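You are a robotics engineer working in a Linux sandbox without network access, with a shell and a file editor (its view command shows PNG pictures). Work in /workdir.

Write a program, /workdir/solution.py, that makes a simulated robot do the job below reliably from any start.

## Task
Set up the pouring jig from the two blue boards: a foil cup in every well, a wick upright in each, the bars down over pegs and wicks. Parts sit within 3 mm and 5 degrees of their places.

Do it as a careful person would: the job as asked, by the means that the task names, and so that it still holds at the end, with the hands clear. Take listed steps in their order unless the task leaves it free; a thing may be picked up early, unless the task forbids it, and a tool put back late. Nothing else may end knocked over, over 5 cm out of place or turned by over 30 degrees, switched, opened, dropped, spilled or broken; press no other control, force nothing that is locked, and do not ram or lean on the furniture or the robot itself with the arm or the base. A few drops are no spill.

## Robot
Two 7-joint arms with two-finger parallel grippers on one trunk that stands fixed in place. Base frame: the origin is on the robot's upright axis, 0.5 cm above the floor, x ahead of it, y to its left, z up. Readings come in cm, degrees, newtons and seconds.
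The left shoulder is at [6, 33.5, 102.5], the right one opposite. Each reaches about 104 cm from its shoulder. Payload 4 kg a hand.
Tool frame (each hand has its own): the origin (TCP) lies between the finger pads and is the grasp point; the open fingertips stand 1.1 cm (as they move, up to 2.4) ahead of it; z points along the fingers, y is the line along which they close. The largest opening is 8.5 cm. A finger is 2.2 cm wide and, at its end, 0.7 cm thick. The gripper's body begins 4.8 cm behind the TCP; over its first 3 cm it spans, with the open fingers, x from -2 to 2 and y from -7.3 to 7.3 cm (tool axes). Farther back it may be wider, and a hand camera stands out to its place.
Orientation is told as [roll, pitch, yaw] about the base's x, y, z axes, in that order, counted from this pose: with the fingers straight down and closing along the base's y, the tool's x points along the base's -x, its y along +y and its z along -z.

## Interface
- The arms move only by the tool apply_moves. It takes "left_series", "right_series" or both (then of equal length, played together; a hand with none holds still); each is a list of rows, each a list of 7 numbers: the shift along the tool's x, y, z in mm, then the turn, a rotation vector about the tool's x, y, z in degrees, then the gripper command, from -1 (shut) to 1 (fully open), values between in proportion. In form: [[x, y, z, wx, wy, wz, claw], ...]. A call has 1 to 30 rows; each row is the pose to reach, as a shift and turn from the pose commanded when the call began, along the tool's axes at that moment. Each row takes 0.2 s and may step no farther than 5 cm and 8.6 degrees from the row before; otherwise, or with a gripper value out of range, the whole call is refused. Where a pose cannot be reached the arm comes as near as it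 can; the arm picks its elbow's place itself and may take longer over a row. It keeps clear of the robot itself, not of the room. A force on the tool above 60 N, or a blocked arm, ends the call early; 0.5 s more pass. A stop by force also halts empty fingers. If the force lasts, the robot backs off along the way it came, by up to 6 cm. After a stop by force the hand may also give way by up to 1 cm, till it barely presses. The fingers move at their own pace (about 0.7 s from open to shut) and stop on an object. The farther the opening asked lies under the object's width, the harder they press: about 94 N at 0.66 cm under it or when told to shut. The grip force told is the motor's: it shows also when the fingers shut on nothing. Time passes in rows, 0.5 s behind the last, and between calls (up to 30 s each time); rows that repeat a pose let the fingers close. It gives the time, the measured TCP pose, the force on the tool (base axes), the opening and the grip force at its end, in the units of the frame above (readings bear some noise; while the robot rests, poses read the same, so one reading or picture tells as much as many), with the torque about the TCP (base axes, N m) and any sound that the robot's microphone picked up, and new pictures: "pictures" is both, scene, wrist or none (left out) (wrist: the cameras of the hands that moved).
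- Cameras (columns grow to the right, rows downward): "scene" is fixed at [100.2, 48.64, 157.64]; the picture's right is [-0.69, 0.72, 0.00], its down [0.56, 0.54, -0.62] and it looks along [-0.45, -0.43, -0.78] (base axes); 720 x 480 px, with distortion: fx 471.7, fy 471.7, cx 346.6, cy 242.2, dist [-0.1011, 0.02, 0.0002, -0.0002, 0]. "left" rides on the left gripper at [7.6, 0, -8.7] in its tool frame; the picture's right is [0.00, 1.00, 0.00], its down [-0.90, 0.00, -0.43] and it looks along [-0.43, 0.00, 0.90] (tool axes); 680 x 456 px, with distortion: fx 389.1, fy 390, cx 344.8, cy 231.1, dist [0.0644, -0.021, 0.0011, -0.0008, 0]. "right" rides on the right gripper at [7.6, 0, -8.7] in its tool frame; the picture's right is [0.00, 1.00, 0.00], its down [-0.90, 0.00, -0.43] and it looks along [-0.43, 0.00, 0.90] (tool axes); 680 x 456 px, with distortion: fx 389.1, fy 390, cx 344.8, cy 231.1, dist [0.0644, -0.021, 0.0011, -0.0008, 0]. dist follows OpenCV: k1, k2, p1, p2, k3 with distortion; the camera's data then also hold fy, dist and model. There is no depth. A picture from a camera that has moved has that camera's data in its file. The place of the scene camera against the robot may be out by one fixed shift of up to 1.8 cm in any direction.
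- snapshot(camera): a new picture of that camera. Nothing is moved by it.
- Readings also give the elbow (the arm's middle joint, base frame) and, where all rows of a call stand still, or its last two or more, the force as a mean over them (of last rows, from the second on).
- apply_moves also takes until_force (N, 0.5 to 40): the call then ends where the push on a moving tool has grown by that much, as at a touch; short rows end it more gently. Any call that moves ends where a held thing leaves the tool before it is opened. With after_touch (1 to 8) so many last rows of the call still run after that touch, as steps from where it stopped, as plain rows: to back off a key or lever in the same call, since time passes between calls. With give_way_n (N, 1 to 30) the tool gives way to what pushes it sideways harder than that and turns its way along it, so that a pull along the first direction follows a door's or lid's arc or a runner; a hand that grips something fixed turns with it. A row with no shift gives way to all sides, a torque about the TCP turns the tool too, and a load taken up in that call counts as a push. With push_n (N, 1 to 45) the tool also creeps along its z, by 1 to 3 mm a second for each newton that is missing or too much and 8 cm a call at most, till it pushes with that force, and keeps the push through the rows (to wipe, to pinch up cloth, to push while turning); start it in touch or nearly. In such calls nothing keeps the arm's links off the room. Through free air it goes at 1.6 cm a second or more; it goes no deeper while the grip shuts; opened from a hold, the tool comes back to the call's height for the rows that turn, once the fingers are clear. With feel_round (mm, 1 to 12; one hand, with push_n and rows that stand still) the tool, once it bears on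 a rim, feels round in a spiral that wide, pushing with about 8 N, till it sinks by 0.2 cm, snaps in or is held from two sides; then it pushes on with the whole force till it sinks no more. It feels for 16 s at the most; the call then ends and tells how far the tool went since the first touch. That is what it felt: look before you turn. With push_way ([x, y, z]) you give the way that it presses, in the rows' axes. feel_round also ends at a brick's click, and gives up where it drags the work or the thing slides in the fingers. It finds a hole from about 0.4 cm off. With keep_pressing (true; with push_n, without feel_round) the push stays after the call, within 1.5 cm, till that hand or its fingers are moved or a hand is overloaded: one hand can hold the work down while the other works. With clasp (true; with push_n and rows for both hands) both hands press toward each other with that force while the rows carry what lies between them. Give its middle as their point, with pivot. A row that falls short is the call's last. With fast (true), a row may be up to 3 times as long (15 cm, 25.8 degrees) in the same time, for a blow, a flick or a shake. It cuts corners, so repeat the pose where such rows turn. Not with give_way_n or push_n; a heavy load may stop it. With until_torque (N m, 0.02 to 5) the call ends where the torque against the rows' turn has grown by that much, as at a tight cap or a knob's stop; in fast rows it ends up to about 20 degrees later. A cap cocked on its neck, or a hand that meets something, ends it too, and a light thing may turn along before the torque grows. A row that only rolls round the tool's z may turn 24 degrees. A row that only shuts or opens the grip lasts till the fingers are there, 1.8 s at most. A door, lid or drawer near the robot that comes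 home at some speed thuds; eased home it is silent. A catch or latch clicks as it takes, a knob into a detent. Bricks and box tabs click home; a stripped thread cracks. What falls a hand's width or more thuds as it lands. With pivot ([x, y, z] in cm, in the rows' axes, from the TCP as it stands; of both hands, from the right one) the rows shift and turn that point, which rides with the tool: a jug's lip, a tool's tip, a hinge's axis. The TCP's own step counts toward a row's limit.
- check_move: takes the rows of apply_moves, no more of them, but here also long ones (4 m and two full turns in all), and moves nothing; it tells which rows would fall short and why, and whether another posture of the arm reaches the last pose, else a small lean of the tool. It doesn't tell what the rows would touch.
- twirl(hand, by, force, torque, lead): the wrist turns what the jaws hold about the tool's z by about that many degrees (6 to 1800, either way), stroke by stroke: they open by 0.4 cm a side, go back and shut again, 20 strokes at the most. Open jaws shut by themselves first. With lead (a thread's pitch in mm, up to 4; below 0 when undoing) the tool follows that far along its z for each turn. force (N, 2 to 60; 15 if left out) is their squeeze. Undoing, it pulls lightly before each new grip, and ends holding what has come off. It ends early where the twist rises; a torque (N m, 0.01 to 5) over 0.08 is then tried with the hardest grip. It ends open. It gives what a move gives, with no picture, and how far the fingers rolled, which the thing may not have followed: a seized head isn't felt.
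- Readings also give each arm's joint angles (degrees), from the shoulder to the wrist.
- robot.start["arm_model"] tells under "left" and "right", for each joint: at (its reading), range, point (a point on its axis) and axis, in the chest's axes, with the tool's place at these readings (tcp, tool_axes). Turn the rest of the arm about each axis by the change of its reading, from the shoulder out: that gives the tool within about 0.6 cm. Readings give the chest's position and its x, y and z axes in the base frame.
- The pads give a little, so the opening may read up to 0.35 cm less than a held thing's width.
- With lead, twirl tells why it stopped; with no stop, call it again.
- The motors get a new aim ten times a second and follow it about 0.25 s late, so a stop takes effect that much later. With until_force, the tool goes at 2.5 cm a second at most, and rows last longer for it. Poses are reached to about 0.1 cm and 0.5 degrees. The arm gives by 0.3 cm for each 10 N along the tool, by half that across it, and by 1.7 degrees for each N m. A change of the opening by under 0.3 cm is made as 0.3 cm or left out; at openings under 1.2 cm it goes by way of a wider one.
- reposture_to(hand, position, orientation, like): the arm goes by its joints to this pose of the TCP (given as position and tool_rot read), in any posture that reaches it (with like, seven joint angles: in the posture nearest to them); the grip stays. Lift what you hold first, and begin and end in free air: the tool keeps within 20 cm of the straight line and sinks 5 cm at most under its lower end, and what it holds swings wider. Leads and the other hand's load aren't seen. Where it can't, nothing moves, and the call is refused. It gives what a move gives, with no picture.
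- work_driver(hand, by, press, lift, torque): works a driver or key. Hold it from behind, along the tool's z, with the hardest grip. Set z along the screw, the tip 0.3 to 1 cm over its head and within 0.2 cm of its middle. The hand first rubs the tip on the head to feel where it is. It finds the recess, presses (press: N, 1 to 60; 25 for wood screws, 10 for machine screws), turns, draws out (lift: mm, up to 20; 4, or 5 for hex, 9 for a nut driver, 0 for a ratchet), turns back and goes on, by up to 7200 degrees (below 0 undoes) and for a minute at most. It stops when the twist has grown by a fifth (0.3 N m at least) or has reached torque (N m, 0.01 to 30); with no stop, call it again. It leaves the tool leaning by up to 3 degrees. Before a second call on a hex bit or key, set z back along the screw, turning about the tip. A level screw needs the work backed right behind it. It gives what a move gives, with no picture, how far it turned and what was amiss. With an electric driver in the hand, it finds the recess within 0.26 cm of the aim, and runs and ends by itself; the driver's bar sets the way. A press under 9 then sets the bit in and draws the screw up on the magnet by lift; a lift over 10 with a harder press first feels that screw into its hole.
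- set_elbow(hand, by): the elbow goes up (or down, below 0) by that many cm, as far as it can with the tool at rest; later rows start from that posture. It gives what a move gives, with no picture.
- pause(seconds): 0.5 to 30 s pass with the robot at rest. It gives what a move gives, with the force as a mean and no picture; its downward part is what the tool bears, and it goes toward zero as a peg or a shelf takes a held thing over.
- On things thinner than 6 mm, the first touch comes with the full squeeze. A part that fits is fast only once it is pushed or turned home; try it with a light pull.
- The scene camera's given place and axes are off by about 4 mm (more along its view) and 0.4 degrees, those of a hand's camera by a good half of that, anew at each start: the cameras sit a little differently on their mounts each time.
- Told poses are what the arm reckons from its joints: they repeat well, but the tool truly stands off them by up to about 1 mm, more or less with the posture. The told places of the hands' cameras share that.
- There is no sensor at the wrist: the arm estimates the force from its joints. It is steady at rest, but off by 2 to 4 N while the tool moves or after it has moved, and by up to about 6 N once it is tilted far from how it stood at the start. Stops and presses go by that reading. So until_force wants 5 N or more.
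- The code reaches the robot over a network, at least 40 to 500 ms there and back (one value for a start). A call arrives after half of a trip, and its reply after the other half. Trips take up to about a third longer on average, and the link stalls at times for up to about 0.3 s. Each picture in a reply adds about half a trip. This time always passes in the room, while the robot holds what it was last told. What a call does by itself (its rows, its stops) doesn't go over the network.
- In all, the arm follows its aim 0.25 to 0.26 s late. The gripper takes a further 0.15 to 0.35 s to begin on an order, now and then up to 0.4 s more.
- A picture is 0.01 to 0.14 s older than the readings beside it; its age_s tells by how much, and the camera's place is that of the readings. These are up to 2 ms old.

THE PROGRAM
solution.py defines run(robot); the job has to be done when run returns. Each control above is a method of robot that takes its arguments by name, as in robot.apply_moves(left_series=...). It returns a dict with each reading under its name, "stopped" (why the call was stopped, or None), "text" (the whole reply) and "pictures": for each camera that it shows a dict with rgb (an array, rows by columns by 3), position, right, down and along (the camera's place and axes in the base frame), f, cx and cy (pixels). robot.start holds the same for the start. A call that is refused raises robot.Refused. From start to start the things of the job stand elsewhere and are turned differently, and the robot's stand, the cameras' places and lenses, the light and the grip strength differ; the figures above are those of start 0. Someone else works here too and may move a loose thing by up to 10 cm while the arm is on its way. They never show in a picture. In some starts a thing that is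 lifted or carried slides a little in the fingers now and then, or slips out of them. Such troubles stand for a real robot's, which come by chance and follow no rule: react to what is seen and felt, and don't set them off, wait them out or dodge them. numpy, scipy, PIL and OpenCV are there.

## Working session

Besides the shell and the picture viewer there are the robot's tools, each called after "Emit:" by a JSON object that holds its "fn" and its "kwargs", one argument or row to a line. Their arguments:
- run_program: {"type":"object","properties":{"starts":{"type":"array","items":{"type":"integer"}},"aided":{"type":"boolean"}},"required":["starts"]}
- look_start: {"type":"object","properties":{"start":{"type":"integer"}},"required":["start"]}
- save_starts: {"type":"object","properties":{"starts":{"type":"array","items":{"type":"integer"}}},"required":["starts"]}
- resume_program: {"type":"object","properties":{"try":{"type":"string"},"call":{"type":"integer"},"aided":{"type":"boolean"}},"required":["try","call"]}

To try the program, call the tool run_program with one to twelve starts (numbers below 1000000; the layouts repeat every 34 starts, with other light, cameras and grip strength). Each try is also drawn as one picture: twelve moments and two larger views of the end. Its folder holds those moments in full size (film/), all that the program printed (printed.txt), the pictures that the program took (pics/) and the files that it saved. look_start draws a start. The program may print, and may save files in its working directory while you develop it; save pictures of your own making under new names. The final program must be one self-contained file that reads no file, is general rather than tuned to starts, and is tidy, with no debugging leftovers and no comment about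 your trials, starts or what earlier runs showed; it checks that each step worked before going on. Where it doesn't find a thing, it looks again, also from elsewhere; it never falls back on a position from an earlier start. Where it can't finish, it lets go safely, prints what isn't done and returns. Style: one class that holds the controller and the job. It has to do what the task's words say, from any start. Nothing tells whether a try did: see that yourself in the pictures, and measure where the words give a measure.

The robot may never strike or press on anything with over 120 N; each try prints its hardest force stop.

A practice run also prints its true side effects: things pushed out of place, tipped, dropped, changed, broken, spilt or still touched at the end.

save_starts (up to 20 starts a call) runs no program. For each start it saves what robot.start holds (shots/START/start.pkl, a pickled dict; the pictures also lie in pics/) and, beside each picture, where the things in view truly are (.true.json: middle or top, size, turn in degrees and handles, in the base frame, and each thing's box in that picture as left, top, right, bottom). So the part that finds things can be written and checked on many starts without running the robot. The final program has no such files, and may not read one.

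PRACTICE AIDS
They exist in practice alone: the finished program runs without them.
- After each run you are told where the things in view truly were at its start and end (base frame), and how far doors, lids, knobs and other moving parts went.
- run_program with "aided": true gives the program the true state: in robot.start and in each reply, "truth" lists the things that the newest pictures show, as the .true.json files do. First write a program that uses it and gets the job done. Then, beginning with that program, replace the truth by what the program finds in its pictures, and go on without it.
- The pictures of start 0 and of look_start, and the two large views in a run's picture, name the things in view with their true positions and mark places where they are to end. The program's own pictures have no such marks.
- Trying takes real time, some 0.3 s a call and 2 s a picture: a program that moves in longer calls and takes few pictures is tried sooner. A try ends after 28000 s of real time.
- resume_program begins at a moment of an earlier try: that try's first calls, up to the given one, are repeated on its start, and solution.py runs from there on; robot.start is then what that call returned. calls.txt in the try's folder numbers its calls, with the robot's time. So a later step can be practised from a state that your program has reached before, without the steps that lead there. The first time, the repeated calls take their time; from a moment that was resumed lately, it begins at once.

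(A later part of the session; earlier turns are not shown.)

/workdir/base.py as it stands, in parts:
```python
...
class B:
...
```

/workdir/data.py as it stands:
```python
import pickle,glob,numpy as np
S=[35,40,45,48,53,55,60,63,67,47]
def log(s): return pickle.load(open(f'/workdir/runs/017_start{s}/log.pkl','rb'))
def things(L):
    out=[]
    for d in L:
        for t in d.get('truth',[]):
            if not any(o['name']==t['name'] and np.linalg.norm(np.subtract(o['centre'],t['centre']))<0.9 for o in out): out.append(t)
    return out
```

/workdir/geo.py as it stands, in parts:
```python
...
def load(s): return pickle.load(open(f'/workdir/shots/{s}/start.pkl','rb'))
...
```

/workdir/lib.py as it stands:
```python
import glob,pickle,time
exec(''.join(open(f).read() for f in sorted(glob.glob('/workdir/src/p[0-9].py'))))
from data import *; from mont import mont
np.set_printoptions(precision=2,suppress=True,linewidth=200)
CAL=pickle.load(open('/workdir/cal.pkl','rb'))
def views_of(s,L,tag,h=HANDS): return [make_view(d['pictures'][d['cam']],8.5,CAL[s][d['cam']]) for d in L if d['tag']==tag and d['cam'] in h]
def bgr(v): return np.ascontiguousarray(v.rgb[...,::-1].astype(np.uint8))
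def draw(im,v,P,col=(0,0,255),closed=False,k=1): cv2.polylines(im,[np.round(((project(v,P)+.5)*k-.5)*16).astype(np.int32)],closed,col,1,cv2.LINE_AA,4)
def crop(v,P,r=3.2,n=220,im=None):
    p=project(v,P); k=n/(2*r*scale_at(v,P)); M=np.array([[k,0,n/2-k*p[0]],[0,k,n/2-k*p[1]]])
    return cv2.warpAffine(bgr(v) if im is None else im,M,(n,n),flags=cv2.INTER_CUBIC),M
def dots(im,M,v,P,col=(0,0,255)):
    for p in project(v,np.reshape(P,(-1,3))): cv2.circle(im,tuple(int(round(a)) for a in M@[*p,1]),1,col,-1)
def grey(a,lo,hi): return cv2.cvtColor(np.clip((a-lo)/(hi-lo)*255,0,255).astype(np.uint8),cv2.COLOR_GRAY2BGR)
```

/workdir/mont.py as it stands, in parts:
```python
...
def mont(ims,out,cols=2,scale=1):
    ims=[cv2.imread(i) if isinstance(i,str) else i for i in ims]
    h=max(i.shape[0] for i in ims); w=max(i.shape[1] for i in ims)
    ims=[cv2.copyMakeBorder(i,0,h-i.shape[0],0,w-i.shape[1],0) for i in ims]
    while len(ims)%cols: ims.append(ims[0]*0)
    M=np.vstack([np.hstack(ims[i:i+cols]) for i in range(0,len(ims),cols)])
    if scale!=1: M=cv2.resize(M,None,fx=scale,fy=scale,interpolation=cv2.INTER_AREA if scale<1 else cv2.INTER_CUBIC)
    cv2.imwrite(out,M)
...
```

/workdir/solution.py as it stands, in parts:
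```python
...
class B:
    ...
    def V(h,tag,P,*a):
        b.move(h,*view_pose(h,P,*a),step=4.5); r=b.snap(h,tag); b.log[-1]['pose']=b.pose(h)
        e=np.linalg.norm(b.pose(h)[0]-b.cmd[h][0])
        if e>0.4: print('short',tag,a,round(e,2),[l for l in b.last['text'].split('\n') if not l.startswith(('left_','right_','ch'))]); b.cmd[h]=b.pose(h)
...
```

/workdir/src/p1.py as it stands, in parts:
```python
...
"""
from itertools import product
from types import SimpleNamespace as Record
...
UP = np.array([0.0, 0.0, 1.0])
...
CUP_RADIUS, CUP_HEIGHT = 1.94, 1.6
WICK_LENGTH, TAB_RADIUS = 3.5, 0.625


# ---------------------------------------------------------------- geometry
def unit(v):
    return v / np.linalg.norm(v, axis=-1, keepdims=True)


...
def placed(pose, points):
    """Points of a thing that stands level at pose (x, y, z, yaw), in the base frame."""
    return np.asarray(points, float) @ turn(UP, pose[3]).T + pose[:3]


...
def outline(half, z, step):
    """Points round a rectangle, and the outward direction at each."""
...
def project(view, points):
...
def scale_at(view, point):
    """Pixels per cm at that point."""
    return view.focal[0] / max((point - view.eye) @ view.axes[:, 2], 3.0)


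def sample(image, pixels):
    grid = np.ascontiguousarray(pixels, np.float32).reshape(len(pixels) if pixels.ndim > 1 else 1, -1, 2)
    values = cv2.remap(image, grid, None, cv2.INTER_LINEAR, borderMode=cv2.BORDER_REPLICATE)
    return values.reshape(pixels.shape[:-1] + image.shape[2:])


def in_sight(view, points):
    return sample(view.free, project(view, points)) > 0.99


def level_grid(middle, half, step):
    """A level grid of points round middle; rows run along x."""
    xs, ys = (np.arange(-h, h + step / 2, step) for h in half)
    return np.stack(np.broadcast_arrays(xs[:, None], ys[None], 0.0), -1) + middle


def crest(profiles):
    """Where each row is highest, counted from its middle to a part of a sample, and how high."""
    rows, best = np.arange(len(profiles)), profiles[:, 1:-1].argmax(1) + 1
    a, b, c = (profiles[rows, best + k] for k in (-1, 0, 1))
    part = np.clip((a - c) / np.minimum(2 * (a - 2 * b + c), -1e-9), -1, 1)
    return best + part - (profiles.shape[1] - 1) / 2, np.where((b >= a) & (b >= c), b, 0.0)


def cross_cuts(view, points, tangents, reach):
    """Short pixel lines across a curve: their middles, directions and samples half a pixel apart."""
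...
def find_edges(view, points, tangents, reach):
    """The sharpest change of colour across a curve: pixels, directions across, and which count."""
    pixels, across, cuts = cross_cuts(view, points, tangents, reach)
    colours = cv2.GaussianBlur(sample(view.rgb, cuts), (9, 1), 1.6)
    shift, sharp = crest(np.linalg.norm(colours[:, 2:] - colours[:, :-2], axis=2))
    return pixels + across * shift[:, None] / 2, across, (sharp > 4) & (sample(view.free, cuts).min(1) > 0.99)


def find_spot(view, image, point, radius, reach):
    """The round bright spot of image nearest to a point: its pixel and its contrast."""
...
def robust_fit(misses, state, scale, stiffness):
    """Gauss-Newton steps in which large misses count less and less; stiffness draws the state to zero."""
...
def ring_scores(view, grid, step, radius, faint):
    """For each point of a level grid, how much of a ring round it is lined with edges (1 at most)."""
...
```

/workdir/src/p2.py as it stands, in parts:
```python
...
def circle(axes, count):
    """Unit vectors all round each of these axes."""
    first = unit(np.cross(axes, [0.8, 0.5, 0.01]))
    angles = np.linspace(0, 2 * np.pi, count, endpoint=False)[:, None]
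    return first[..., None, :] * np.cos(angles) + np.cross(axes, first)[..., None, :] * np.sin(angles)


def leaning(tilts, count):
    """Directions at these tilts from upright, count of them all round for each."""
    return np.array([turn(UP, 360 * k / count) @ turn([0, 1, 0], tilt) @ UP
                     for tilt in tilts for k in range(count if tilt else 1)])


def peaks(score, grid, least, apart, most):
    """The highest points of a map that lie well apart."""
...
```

View /workdir/v/r3.png

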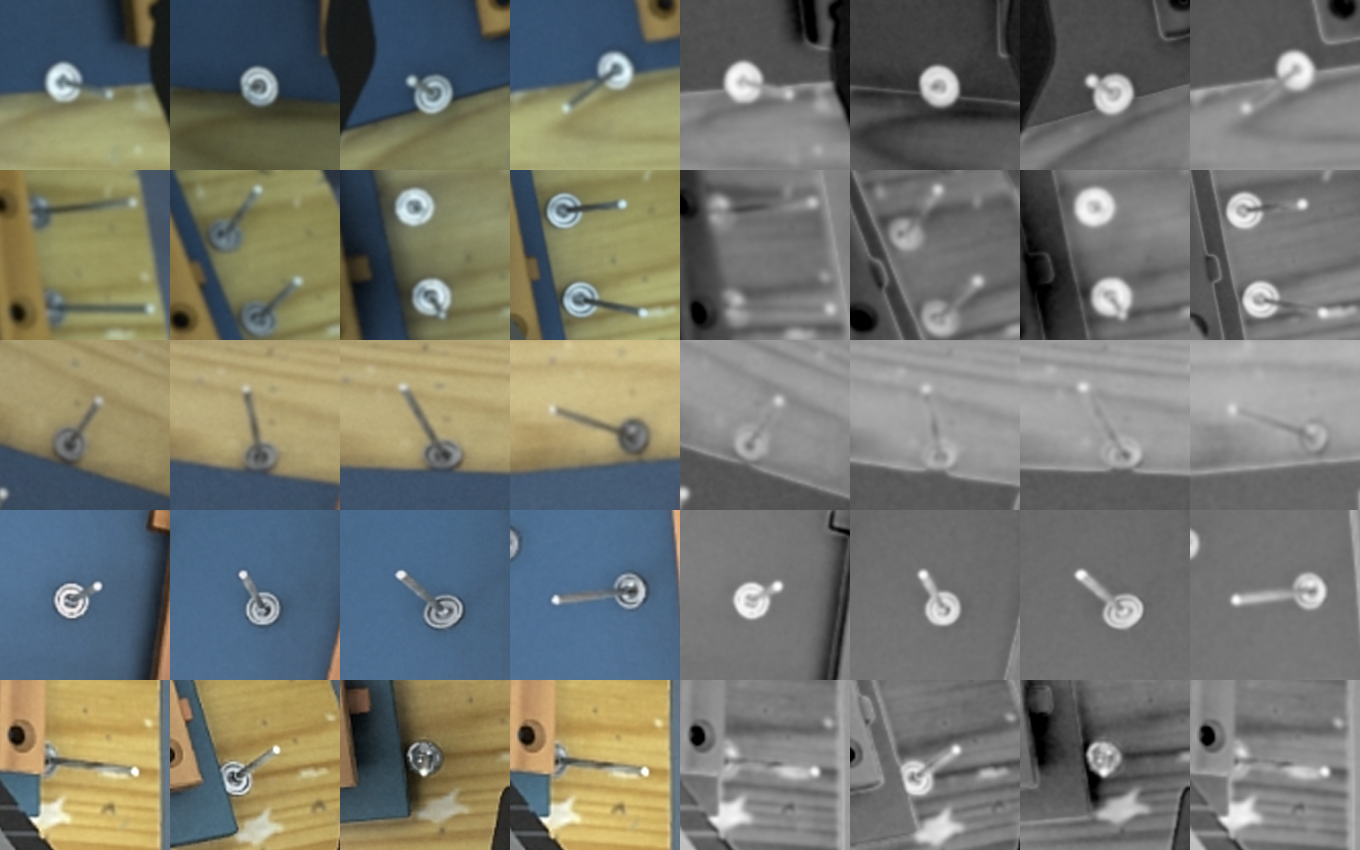

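```bash
cd /workdir && cat > src/p3.py <<'E'


# ---------------------------------------------------------------- finding wicks

def wick_record(foot, axis, score):
    return Record(foot=foot, axis=axis, middle=foot + axis * WICK_LENGTH / 2, score=score)


def agreement(views, images, points):
    """The mean of the views' images at these points; low where under three views see them."""
    pixels = [project(v, points) for v in views]
    frees = [sample(v.free, p) for v, p in zip(views, pixels)]
    return sum(sample(i, p) * f for i, p, f in zip(images, pixels, frees)) / np.maximum(sum(frees), min(len(views), 2.5))


def band(image, size):
    """What stands out in an image at about that radius in pixels."""
    return cv2.GaussianBlur(image, (0, 0), 0.5 * size) - cv2.GaussianBlur(image, (0, 0), 1.3 * size)


def stem_marks(view, points, axis, reach, pale):
    """The middle of a thin line across each point: pixels, directions, contrast, and which are in sight.

    With pale, only a line that is paler than both its sides counts.
    """
    pixels, across, cuts = cross_cuts(view, points, axis, reach)
    aside = across[:, None] * (0.17 * scale_at(view, points.mean(0)) + 2)
    image = view.pale[..., None] if pale else view.log
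    middle, one, other = (cv2.GaussianBlur(sample(image, cuts + k * aside), (9, 1), 1.5) for k in (0, 1, -1))
    if pale:
        shift, height = crest(np.exp(middle) - (np.exp(one) + np.exp(other)) / 2)
        contrast = middle - np.maximum(one, other)
    else:
        stands_out = np.linalg.norm(middle - (one + other) / 2, axis=2)
        contrast = stands_out - np.linalg.norm(one - other, axis=2) / 2
        shift, height = crest(stands_out + contrast)
    contrast = contrast[np.arange(len(points)), np.round(shift + (cuts.shape[1] - 1) / 2).astype(int)] * (height > 0)
    side_on = np.linalg.norm(np.cross(unit(points - view.eye), axis), axis=1) > 0.2
    return pixels + across * shift[:, None] / 2, across, contrast, side_on & (sample(view.free, cuts).min(1) > 0.99)


def fit_standing(views, foot, reaches=(0.2, 0.12)):
    """Refines the place of an upright wick by its tab, stem and tip; the score is the part that agrees."""
    spokes = circle(UP, 16)
    tab, stem = TAB_RADIUS * spokes + 0.04 * UP, np.linspace(1.2, 3.1, 10)[:, None] * UP
    shape = np.concatenate([tab, stem, np.tile(UP * (WICK_LENGTH - 0.05), (10, 1))])
    for reach in reaches:
        marks = []
        for view in views:
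            rim, rim_across, sharp = find_edges(view, foot + tab, np.cross(UP, spokes), reach)
            line, line_across, contrast, side_on = stem_marks(view, foot + stem, UP, reach, False)
            dot, bright = find_spot(view, view.pale, foot + shape[-1], 0.13, reach)
            marks.append((np.concatenate([rim, line, np.tile(dot, (10, 1))]),
                          np.concatenate([rim_across, line_across, np.tile(np.eye(2), (5, 1))]),
                          np.r_[sharp, contrast > 0.05, [bright > 0.02] * 10],
                          np.r_[[True] * 16, side_on, [True] * 10] & in_sight(view, foot + shape)))

        def misses(x):
            return np.concatenate([((project(v, foot + [*x, 0] + shape) - pixels) * across).sum(1)[good & seen]
                                   * 16 / max(scale_at(v, foot), 16) for v, (pixels, across, good, seen) in zip(views, marks)])
        foot = foot + [*robust_fit(misses, np.zeros(2), 0.6, 1.0), 0]
    return wick_record(foot, UP, (np.abs(misses(np.zeros(2))) < 1.2).sum() / max(sum(m[3].sum() for m in marks), 30))


def search_standing(views, level, middle, half):
    """The wicks that stand on a surface at that level: a round tab, and a bright tip right over it."""
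    step = 0.1
    grid = level_grid([*middle[:2], level], half, step)
    dots = [cv2.dilate(np.clip(band(v.pale, 0.1 * scale_at(v, grid.mean((0, 1))) + 1) / 0.14, 0, 1), np.ones((2, 2)))
            for v in views]
    tips = agreement(views, dots, grid + UP * (WICK_LENGTH - 0.05))
    frees = [sample(v.free, project(v, grid)) for v in views]
    tabs = sum(ring_scores(v, grid, step, TAB_RADIUS, 0.03) for v in views) / np.maximum(sum(frees), min(len(views), 2.5))
    return [fit_standing(views, spot) for spot in peaks(tips * np.maximum(tabs, 0), grid, 0.15, 1.0, 14)]


def tab_score(views, foot, axis):
    """How much two spots beside the stem's end differ from what is round them."""
    changes = []
    for view in views:
        aside = unit(np.cross(foot - view.eye, axis) + 1e-9)
        ahead = np.cross(aside, unit(foot - view.eye))
        points = foot + np.array([[side * a * aside + b * ahead for side in (-1, 1)]
                                  for a, b in ((0.42, 0), (0.95, 0), (0.42, 0.85), (0.42, -0.85))])
        if in_sight(view, points).all():
            colours = sample(view.log, project(view, points))
            changes.append(np.minimum(np.linalg.norm(colours[1:] - colours[0], axis=2).min(0) / 0.3, 1).mean())
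    return np.mean(changes) if changes else 0.0


def fit_lying(views, middle, axis):
    """Refines the line of a stem that lies or leans, then finds its ends and which of them has the tab."""
    along = np.linspace(-1.2, 1.2, 13)[:, None]
    for reach in (0.25, 0.12):
        ways = circle(axis, 4)[:2]
        marks = [stem_marks(v, middle + along * axis, axis, reach, True) for v in views]

        def misses(x):
            points = middle + x[:2] @ ways + along * (axis + x[2:] @ ways)
            return np.concatenate([((project(v, points) - pixels) * across).sum(1)[seen & (contrast > 0.15)]
                                   for v, (pixels, across, contrast, seen) in zip(views, marks)])
        state = robust_fit(misses, np.zeros(4), 0.6, 3.0)
        middle, axis = middle + state[:2] @ ways, unit(axis + state[2:] @ ways)
    along = np.arange(-4.0, 4.01, 0.05)
    marks = [stem_marks(v, middle + along[:, None] * axis, axis, 0.0, True) for v in views]
    full = [max(np.median(m[2][np.abs(along) < 1.2]), 0.3) for m in marks]
    profile = (sum(np.clip(contrast / f, 0, 1) * seen for f, (_, _, contrast, seen) in zip(full, marks))
               / np.maximum(sum(m[3] for m in marks), 2))
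    best = wick_record(middle, axis, 0.0)
    for way, tip in product((1, -1), np.arange(0.825, 2.6, 0.05)):
        back = tip - way * along
        stem, beyond = (back > 0) & (back < 2.6), (back < -0.2) & (back > -0.9) | (back > WICK_LENGTH + 0.5)
        step = profile[(back > 0) & (back < 0.4)].mean() - profile[(back < 0) & (back > -0.4)].mean()
        foot = middle + way * axis * (tip - WICK_LENGTH)
        if step > 0.3:
            score = (profile[stem].mean() - profile[beyond].mean() + step + tab_score(views, foot, axis)) / 3
            if score > best.score:
                best = wick_record(foot, way * axis, score)
    return best


def search_lying(views, table, middle, half):
    """The wicks that lie or lean: pale lines of a wick's length on which the views agree."""
    lines, spots = [], []
    for view in views:
        size = 2 * int(0.22 * scale_at(view, np.array([*middle[:2], table])) + 1.5) + 1
        thin = cv2.morphologyEx(view.pale, cv2.MORPH_TOPHAT, cv2.getStructuringElement(cv2.MORPH_ELLIPSE, (size, size)))
        lines.append(cv2.dilate(np.clip(thin / 0.3 - 0.4, 0, 1), np.ones((3, 3))))
    for height in (0.4, 1.2, 2.3, 3.0):
        grid = level_grid([*middle[:2], table + height], half, 0.14)
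        agree = cv2.GaussianBlur(agreement(views, lines, grid), (0, 0), 0.8)
        top = (agree > 0.45) & (agree >= cv2.dilate(agree, np.ones((11, 11))))
        spots += zip(agree[top], grid[top])
    axes = np.concatenate([leaning([82], 72), leaning(np.arange(30, 91, 7.5), 48)])
    offsets, guesses = axes[:, None] * np.arange(-2.4, 2.5, 0.4)[:, None], []
    for _, spot in sorted(spots, key=lambda s: -s[0])[:500]:
        agree = cv2.blur(agreement(views, lines, spot + offsets) * (spot[2] + offsets[..., 2] > table), (7, 1))[:, 3:-3]
        which, where = np.unravel_index(agree.argmax(), agree.shape)
        guesses.append(Record(score=agree.max(), middle=spot + offsets[which, where + 3], axis=axes[which]))
    return [fit_lying(views, guess.middle, guess.axis) for guess in best_apart(guesses, 0.55, 0.5)[:80]]


def best_apart(things, least, apart):
    """The things that score that much, best first, without those that are near a better one."""
    kept = []
    for thing in sorted(things, key=lambda t: -t.score):
        if thing.score > least and all(np.linalg.norm(thing.middle - other.middle) > apart for other in kept):
            kept.append(thing)
    return kept


def search_wicks(views, table, middle, half):
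    """All loose wicks in that area, the clearest first."""
    wicks = [w for level in (0.0, BOARD_TOP, JIG_TOP) for w in search_standing(views, table + level, middle, half)]
    for wick in search_lying(views, table, middle, half):
        if wick.axis[2] > -0.6 and wick.foot[2] - TAB_RADIUS * np.hypot(*wick.axis[:2]) > table - 0.3:
            wicks.append(wick)
    return best_apart(wicks, 0.4, 0.9)
E
cat > t5.py <<'E'
from lib import *
import sys
for s in ([int(a) for a in sys.argv[1:]] or S):
    L=log(s); T=[t for t in things(L) if 'straight wick' in t['name']]; V=views_of(s,L,'wicks')+views_of(s,L,'bars')
    t0=time.time(); C=search_wicks(V,CAL[s]['jigright'][2],CAL[s]['boards'][1],(22,26)); good=[];bad=[];E=[]
    for c in C:
        t=min(T,key=lambda t:np.linalg.norm(t['centre']-c.middle)); e=c.middle-t['centre']; k=f'{c.score:.2f}'+('' if c.axis[2]==1 else f'/{np.degrees(np.arccos(c.axis[2])):.0f}')
        if np.abs(e).max()<0.5: good.append(k); E.append(e)
        else: bad.append(k+f'@{np.linalg.norm(e):.1f}')
    print(s,round(time.time()-t0,1),*good,'|',*bad[:6],np.abs(E).max(0))
    for t in T:
        if min(np.linalg.norm(t['centre']-c.middle) for c in C)>0.5: print('   missed',t['centre'],t['tilt'],[int(in_sight(v,t['centre'])) for v in V])
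E
python3 t5.py
```

```text
35 3.3 0.95 0.94 0.88 0.87 0.84/60 0.84 0.81 0.74 | 0.75/120@10.2 0.68/125@10.2 0.56/100@6.7 0.54/81@8.9 0.53/8@0.9 0.52/82@7.0 [0.06 0.1  0.09]
40 2.5 0.96 0.92 0.92 0.85 0.82 0.80/100 0.76 | 0.72/80@7.0 0.71/103@6.8 0.56@1.1 0.55/116@9.4 0.55/26@1.3 0.52/94@7.0 [0.12 0.07 0.03]
   missed [53.4, -19.5, 78.1] 0 [0, 0, 0, 0, 0]
45 3.2 0.92 0.88 0.87 0.86 0.85 0.81 0.76 | 0.94@5.0 0.68@6.6 0.58@0.9 0.57@5.3 0.54/64@6.4 0.50/93@13.0 [0.06 0.06 0.02]
48 3.3 0.94 0.90/1 0.86 0.86/96 0.84/103 0.80 0.78/100 | 0.91/4@4.5 0.58/89@2.9 0.56/121@1.0 0.56/104@2.0 0.54@1.0 0.52/72@8.4 [0.06 0.15 0.21]
53 3.5 0.98 0.88 0.87 0.84/99 0.84 0.82 0.75 | 0.91/1@5.4 0.63/69@7.3 0.63/117@1.8 0.60@4.9 0.56/118@11.4 0.54@4.9 [0.12 0.05 0.03]
55 3.4 0.92 0.92 0.90 0.90 0.90 0.85 0.84/99 | 0.82@18.3 0.70/44@11.6 0.65@10.5 0.58@0.8 0.58@17.9 0.57/125@12.1 [0.07 0.08 0.07]
60 3.4 0.97 0.94 0.93/4 0.90/0 0.79 0.79/97 0.78/103 | 0.91/1@4.5 0.66/92@8.9 0.51@0.8 0.50@1.0 0.44/91@2.8 0.42/118@5.6 [0.1  0.17 0.15]
63 3.6 0.96 0.93 0.91 0.89 0.89 0.85 0.76 | 0.91@4.5 0.66/99@11.9 0.56/56@15.5 0.54@7.8 0.53/114@1.9 0.49/127@1.2 [0.06 0.14 0.03]
67 3.3 0.96 0.93 0.90/99 0.89 0.87/100 0.80 | 0.83/98@13.0 0.74@2.0 0.56/119@1.2 0.55@0.9 0.52@1.2 0.50/39@7.9 [0.03 0.07 0.1 ]
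   missed [57.4, -46.6, 77.4] 0 [0, 0, 0, 0, 0]
47 3.1 0.99 0.96 0.93 0.92 0.92 0.89 0.83 0.80 | 0.71@10.7 0.67/87@9.0 0.64/100@10.3 0.60/109@6.2 0.52@1.0 0.51@1.2 [0.08 0.13 0.05]
```

```bash
cd /workdir && cat > t4.py <<'E'
from lib import *
ims=[]
for s in (35,48,63):
    L=log(s); b=[t for t in things(L) if 'bar' in t['name']][0]; V=views_of(s,L,'wicks')+views_of(s,L,'bars')
    for v,a in ((V[4],5.9),(V[4],2.6),(V[4],-2.6),(V[4],-5.9),(V[0],2.6),(V[2],-2.6)):
        P=placed(np.r_[b['centre'],b['yaw']],[a,0,.45]); ims.append(crop(v,P,1.5,220)[0])
mont(ims,'v/r3.png',6)
E
python3 t4.py
```

```text
Traceback (most recent call last):
  File "/workdir/t4.py", line 4, in <module>
    L=log(s); b=[t for t in things(L) if 'bar' in t['name']][0]; V=views_of(s,L,'wicks')+views_of(s,L,'bars')
                ~~~~~~~~~~~~~~~~~~~~~~~~~~~~~~~~~~~~~~~~~~~~^^^
IndexError: list index out of range
```

View /workdir/v/r3.png

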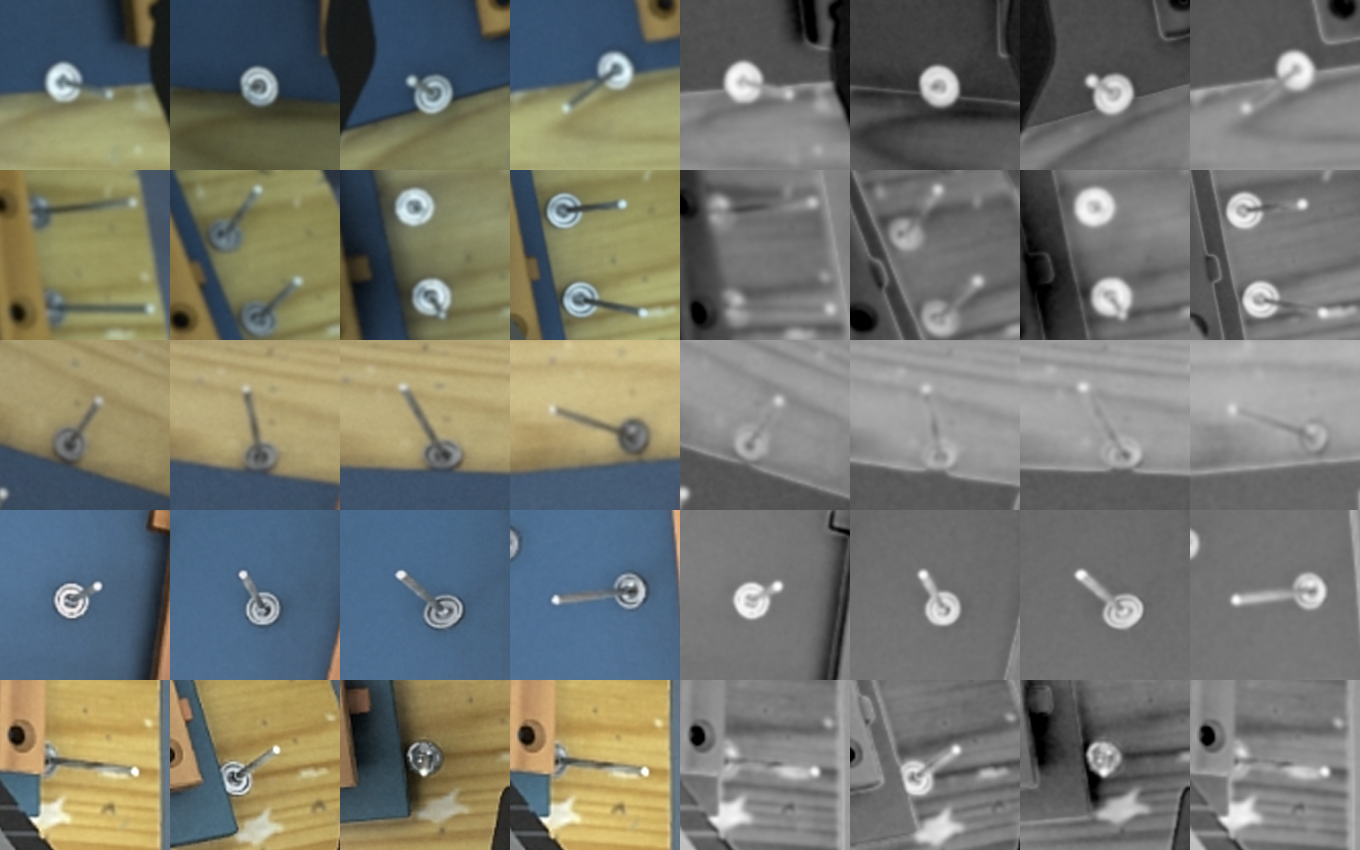

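```bash
cd /workdir && python3 - <<'E'
s=open('src/p1.py').read()
s=s.replace("WICK_LENGTH, TAB_RADIUS = 3.5, 0.625\n","WICK_LENGTH, TAB_RADIUS = 3.5, 0.625\nBAR_HALF, BAR_HOLES, HOLE_RADIUS = np.array([7.0, 0.9, 0.45]), (-5.9, -2.6, 2.6, 5.9), 0.475\n")
open('src/p1.py','w').write(s)
s=open('src/p3.py').read()
s=s.replace("if wick.axis[2] > -0.6 and","if -0.45 < wick.axis[2] < 0.96 and")
open('src/p3.py','w').write(s)
E
cat > src/p4.py <<'E'


# ---------------------------------------------------------------- finding bars

def axes_along(way):
    """The axes of a bar that lies along that way with its holes upright."""
    across = unit(np.cross(UP, way))
    return np.stack([unit(way), across, np.cross(unit(way), across)], 1)


def fit_bar(views, middle, axes, stiffness=1.0, reaches=(0.25, 0.15, 0.1)):
    """Refines a bar's pose by the edges of its top; the score is the part of them that agrees."""
    points, normals = outline(BAR_HALF, BAR_HALF[2], 0.35)
    spokes = circle(UP, 12)
    points = np.concatenate([points] + [HOLE_RADIUS * spokes + [x, 0, BAR_HALF[2]] for x in BAR_HOLES])
    tangents = np.cross(UP, np.concatenate([normals] + [spokes] * 4))

    def moved(x):
        return middle + axes @ x[:3], axes @ Rotation.from_rotvec(x[3:] / BAR_HALF[0]).as_matrix()
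    for reach in reaches:
        marks = [find_edges(v, middle + points @ axes.T, tangents @ axes.T, reach) for v in views]

        def misses(x):
            centre, turned = moved(x)
            return np.concatenate([((project(v, centre + points @ turned.T) - pixels) * across).sum(1)[good]
                                   for v, (pixels, across, good) in zip(views, marks)])
        middle, axes = moved(robust_fit(misses, np.zeros(6), 0.6, stiffness))
    seen = sum(in_sight(v, middle + points @ axes.T).sum() for v in views)
    return Record(middle=middle, axes=axes, score=(np.abs(misses(np.zeros(6))) < 1.3).sum() / max(seen, 60))


def search_bars(views, table, middle, half):
    """All loose bars in that area: four dark holes in a row."""
    scales = [scale_at(v, np.array([*middle[:2], table + 2.0])) for v in views]
    dark = [np.clip(-band(v.log[..., 0], 0.4 * scale) / 0.4, 0, 1.5) for v, scale in zip(views, scales)]
    grids = np.array([level_grid([*middle[:2], table + z], half, 0.15) for z in np.arange(0.65, 4.6, 0.4)])
    agree = np.array([agreement(views, dark, grid) for grid in grids])
    holes = peaks(agree.max(0), np.take_along_axis(grids, agree.argmax(0)[None, ..., None], 0)[0], 0.35, 1.2, 60)
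    guesses = []
    for (one, other), (a, b) in product(permutations(holes, 2), ((0, 3), (0, 2))):
        if abs(np.linalg.norm(other - one) - BAR_HOLES[b] + BAR_HOLES[a]) < 0.25:
            way = unit(other - one)
            row = one + np.outer(np.subtract(BAR_HOLES, BAR_HOLES[a]), way)
            score = np.sqrt(agreement(views, dark, row)).mean() - agreement(views, dark, np.r_[row + way, row - way]).mean()
            guesses.append(Record(middle=row.mean(0) - 0.2 * UP, axes=axes_along(way), score=score))
    return best_apart([fit_bar(views, g.middle, g.axes) for g in best_apart(guesses, 0.55, 0.5)[:16]], 0.3, 1.2)
E
sed -i 's/from itertools import product/from itertools import permutations, product/' src/p1.py
cat > t6.py <<'E'
from lib import *
ims=[]
for s in S:
    L=log(s); V=views_of(s,L,'wicks')+views_of(s,L,'bars'); z=CAL[s]['jigright'][2]
    t0=time.time(); B=search_bars(V,z,CAL[s]['boards'][1],(22,26))
    print(s,round(time.time()-t0,1),[(round(float(b.score),2),round(float(b.middle[2]-z),2),*np.degrees(b.axes[2,:2]).round(1).tolist()) for b in B])
    if s in (35,48,63):
      b=B[0]
      for v,a in ((V[4],5.9),(V[4],2.6),(V[4],-2.6),(V[4],-5.9),(V[0],2.6),(V[2],-2.6)):
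        P=b.middle+b.axes@[a,0,.45]; im,M=crop(v,P,1.5,220); dots(im,M,v,P+HOLE_RADIUS*circle(UP,12)); dots(im,M,v,b.middle+outline(BAR_HALF,.45,.35)[0]@b.axes.T); ims.append(im)
mont(ims,'v/r3.png',6)
E
python3 t6.py
```

```text
35 1.1 [(0.93, 2.03, -0.0, -2.6), (0.92, 2.05, 0.0, 0.1), (0.9, 2.03, 0.1, -1.7), (0.9, 2.04, 0.1, 0.4), (0.4, 3.22, -10.2, -5.4), (0.37, 2.27, 2.7, -15.6), (0.36, 1.83, 4.1, -1.4), (0.34, 0.84, -13.2, -12.4), (0.31, 2.2, 2.4, -13.1), (0.31, 2.61, -13.6, -11.8), (0.31, 1.65, -4.1, -5.2)]
40 1.0 [(0.9, 1.91, -0.2, 2.2), (0.89, 1.9, 0.1, 0.7), (0.86, 1.91, 0.2, 2.3), (0.85, 1.9, 0.4, 1.0), (0.39, 1.88, -1.9, 1.1), (0.35, 1.43, -6.3, -6.9), (0.33, 1.66, -4.6, 0.9)]
45 1.0 [(0.88, 1.92, 0.3, 0.6), (0.87, 1.95, 0.2, 0.0), (0.86, 1.94, 0.2, 2.5), (0.84, 1.94, 0.0, -3.3), (0.44, 1.91, 1.9, -5.8), (0.41, 1.99, 0.6, 1.0), (0.4, 1.73, -2.6, -5.0), (0.38, 3.27, 13.9, -2.3), (0.32, 1.85, 2.2, 7.2), (0.31, 2.08, 2.6, -3.6)]
48 1.0 [(0.89, 1.99, 0.3, 1.1), (0.89, 2.01, -0.2, 1.4), (0.87, 1.98, 0.0, 3.3), (0.86, 2.0, 0.2, 2.8), (0.34, 2.97, -6.9, -6.6), (0.34, 3.0, 8.9, 0.6), (0.34, 1.03, -9.6, -3.5), (0.33, 1.83, -3.2, -2.8), (0.31, 2.82, 8.5, 10.9), (0.3, 2.26, -1.8, 4.1)]
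53 1.0 [(0.9, 1.99, 0.2, 0.7), (0.9, 1.99, -0.0, -1.2), (0.9, 2.01, 0.2, -0.4), (0.88, 2.01, -0.3, -2.1), (0.39, 2.62, 10.2, -3.6), (0.34, 2.1, 0.6, 4.7), (0.33, 3.06, 11.5, -2.4), (0.33, 2.1, 0.5, 0.7)]
55 0.9 [(0.88, 2.01, -0.1, -1.0), (0.88, 2.02, -0.1, -2.3), (0.88, 2.02, -0.1, 0.4), (0.87, 2.03, -0.2, -2.6), (0.38, 1.9, 2.2, -3.0), (0.34, 1.86, -2.7, -1.9), (0.32, 1.28, -8.7, 4.3), (0.3, 2.07, 0.2, -2.0)]
60 1.0 [(0.89, 1.89, -0.0, 1.1), (0.88, 1.95, -0.2, -1.7), (0.86, 1.92, -0.1, 2.0), (0.86, 1.91, 0.2, -1.4), (0.36, 1.82, 2.2, -5.0), (0.35, 2.85, -7.7, -4.2), (0.35, 1.63, -4.3, -0.2), (0.33, 1.07, -9.0, -1.3), (0.32, 1.74, -3.0, -9.6), (0.3, 1.92, -1.5, -8.8)]
63 1.0 [(0.89, 2.05, 0.1, -2.8), (0.89, 2.07, -0.1, -1.3), (0.88, 2.06, 0.0, 1.0), (0.88, 2.05, 0.0, -2.0), (0.41, 1.95, 2.3, -2.0), (0.38, 1.52, 7.0, -13.8), (0.38, 2.17, 3.0, -12.4), (0.37, 2.33, 1.0, 3.0), (0.36, 1.95, -2.0, -4.8), (0.36, 1.36, -9.0, 2.5), (0.33, 3.05, 10.5, -1.1)]
67 1.0 [(0.91, 2.0, -0.1, -1.3), (0.91, 2.05, 0.1, 1.2), (0.9, 2.02, -0.0, -2.4), (0.87, 2.01, 0.1, 2.0), (0.37, 2.01, 1.1, 1.2), (0.36, 2.24, 1.4, -10.8), (0.35, 2.13, 2.3, -3.3), (0.34, 2.87, 7.2, -0.9), (0.32, 2.07, 2.3, -5.0), (0.31, 1.86, -1.9, -4.7), (0.31, 2.34, 0.6, 7.0)]
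47 1.0 [(0.94, 2.01, -0.2, 3.1), (0.93, 1.98, 0.0, -0.4), (0.93, 2.0, -0.1, 2.2), (0.9, 2.0, 0.2, -0.5), (0.35, 3.1, -8.6, -5.0), (0.33, 1.99, 0.8, -5.8), (0.32, 2.83, 7.9, -3.4), (0.32, 1.37, -8.2, 2.5), (0.31, 2.4, -6.9, 0.7), (0.3, 1.92, -2.7, -4.8)]
```

View /workdir/v/r3.png

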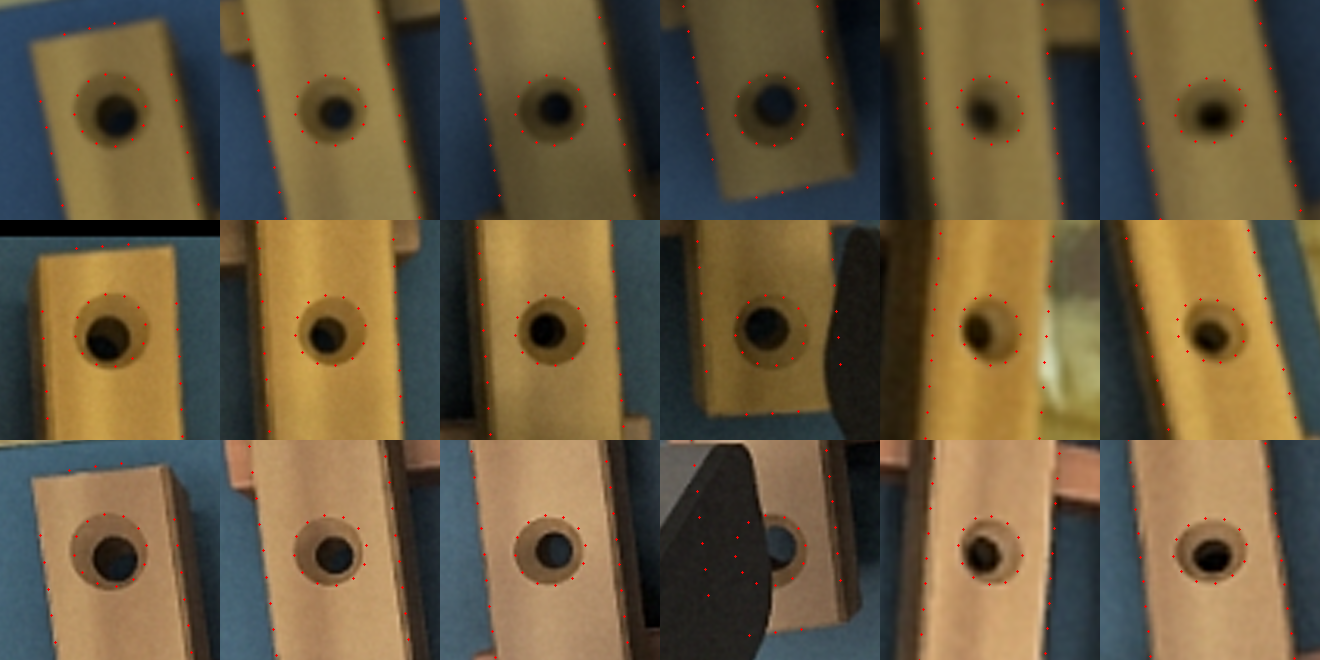

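```bash
cd /workdir && cat truth.py | head -20; ls runs/017_start35 runs/017_start35/pics | head -20; head -5 runs/017_start35/calls.txt; df -h . | tail -1; python3 - <<'E'
import json,glob,numpy as np
SH={'l':np.array([6,33.5,102.5]),'r':np.array([6,-33.5,102.5])}
def need(h,P,az=None):
    d=P-SH[h]; a=np.arctan2(d[1],d[0]) if az is None else az
    for t in range(0,70,2):
        z=np.array([np.sin(np.radians(t))*np.cos(a),np.sin(np.radians(t))*np.sin(a),-np.cos(np.radians(t))])
        if np.linalg.norm(d-33.3*z)<71.5: return t
    return 99
for s in range(34):
    T=[]
    for f in glob.glob(f'shots/{s}/pics/*.true.json'):
        j=json.load(open(f)); j=j if isinstance(j,list) else j.get('things',j)
        for t in j:
            if not any(o['name']==t['name'] and o['centre']==t['centre'] for o in T): T.append(t)
    J=[t for t in T if 'jig' in t['name']][0]; y=np.radians(J['yaw']); u=np.array([np.cos(y),np.sin(y),0]); v=np.array([-u[1],u[0],0]); c=np.array(J['centre'])
    W=[c+a*u+b*v for a in(-8.7,8.7) for b in(-2.6,2.6)]
    bar=[[min(need(h,c+a*u,y+k*np.pi/2) for k in(1,-1)) for a in(-8.7,-2.9,2.9,8.7)] for h in 'rl']
    r=(max(need('l',w) for w in W),max(need('r',w) for w in W))
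    if max(r)>20 or max(bar[0])>20: print(s,J['centre'][:2],J['yaw'],r,bar,[t['centre'][:2] for t in T if 'bar' in t['name']][:1])
E
```

```text
import json,glob,pickle,sys
def truth(s):
    out=[]
    for c in ('scene','left','right'):
        for t in json.load(open(f'/workdir/shots/{s}/pics/000_{c}.true.json'))['things']:
            if not any(o['name']==t['name'] and o['centre']==t['centre'] for o in out): out.append(t)
    return out
if __name__=='__main__':
  for s in range(34):
    T=truth(s)
    d=pickle.load(open(f'shots/{s}/start.pkl','rb'))
    from collections import Counter
    j=[t for t in T if 'jig' in t['name']][0]
    print(s,dict(Counter(t['name'] for t in T)),j['centre'],j['size'],j['yaw'],j['foot_top_z'],'cam',d['pictures']['scene']['position'],'L',d['left_position'],'R',d['right_position'])
    print('    tilts',[(t['name'][-4:],t['tilt']) for t in T if t['tilt']>0], set((t['name'][-4:],tuple(t['size'])) for t in T))
runs/017_start35:
calls.txt
film
film.png
log.pkl
pics
printed.txt
solution.py

runs/017_start35/pics:
000_left.json
000_left.png
000_right.json
000_right.png
000_scene.json
000_scene.png
008_scene.json
008_scene.png
010_left.json
010_left.png
1 1.5 s apply_moves
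2 5.8 s apply_moves
3 10.9 s apply_moves
4 16.1 s apply_moves
5 16.3 s snapshot
/dev/vda        252G  2.2G   80G   3% /
1 [67.0, 17.8] -84.0 (0, 28) [[34, 24, 16, 10], [0, 0, 0, 0]] []
3 [63.4, 16.6] -86.0 (0, 24) [[28, 18, 8, 2], [0, 0, 0, 0]] []
7 [74.7, 11.2] -86.0 (14, 32) [[36, 28, 20, 14], [0, 2, 6, 12]] [[77.1, -21.2]]
10 [72.9, 15.9] -89.0 (8, 36) [[48, 34, 24, 16], [0, 0, 0, 4]] []
13 [70.6, 18.4] -86.0 (2, 36) [[46, 32, 22, 16], [0, 0, 0, 0]] []
17 [72.1, 7.6] -87.0 (12, 24) [[26, 18, 12, 6], [0, 0, 4, 10]] []
19 [68.3, -14.5] 164.0 (30, 6) [[8, 0, 0, 0], [99, 99, 30, 0]] []
20 [65.9, 9.6] -93.0 (0, 20) [[22, 12, 4, 0], [0, 0, 0, 0]] []
24 [71.0, 12.5] -91.0 (6, 30) [[36, 24, 16, 8], [0, 0, 0, 2]] []
26 [69.4, 7.7] -87.0 (8, 20) [[22, 14, 8, 2], [0, 0, 0, 4]] [[70.2, -25.2]]
32 [68.2, 12.1] -87.0 (2, 24) [[28, 18, 10, 4], [0, 0, 0, 0]] []
```

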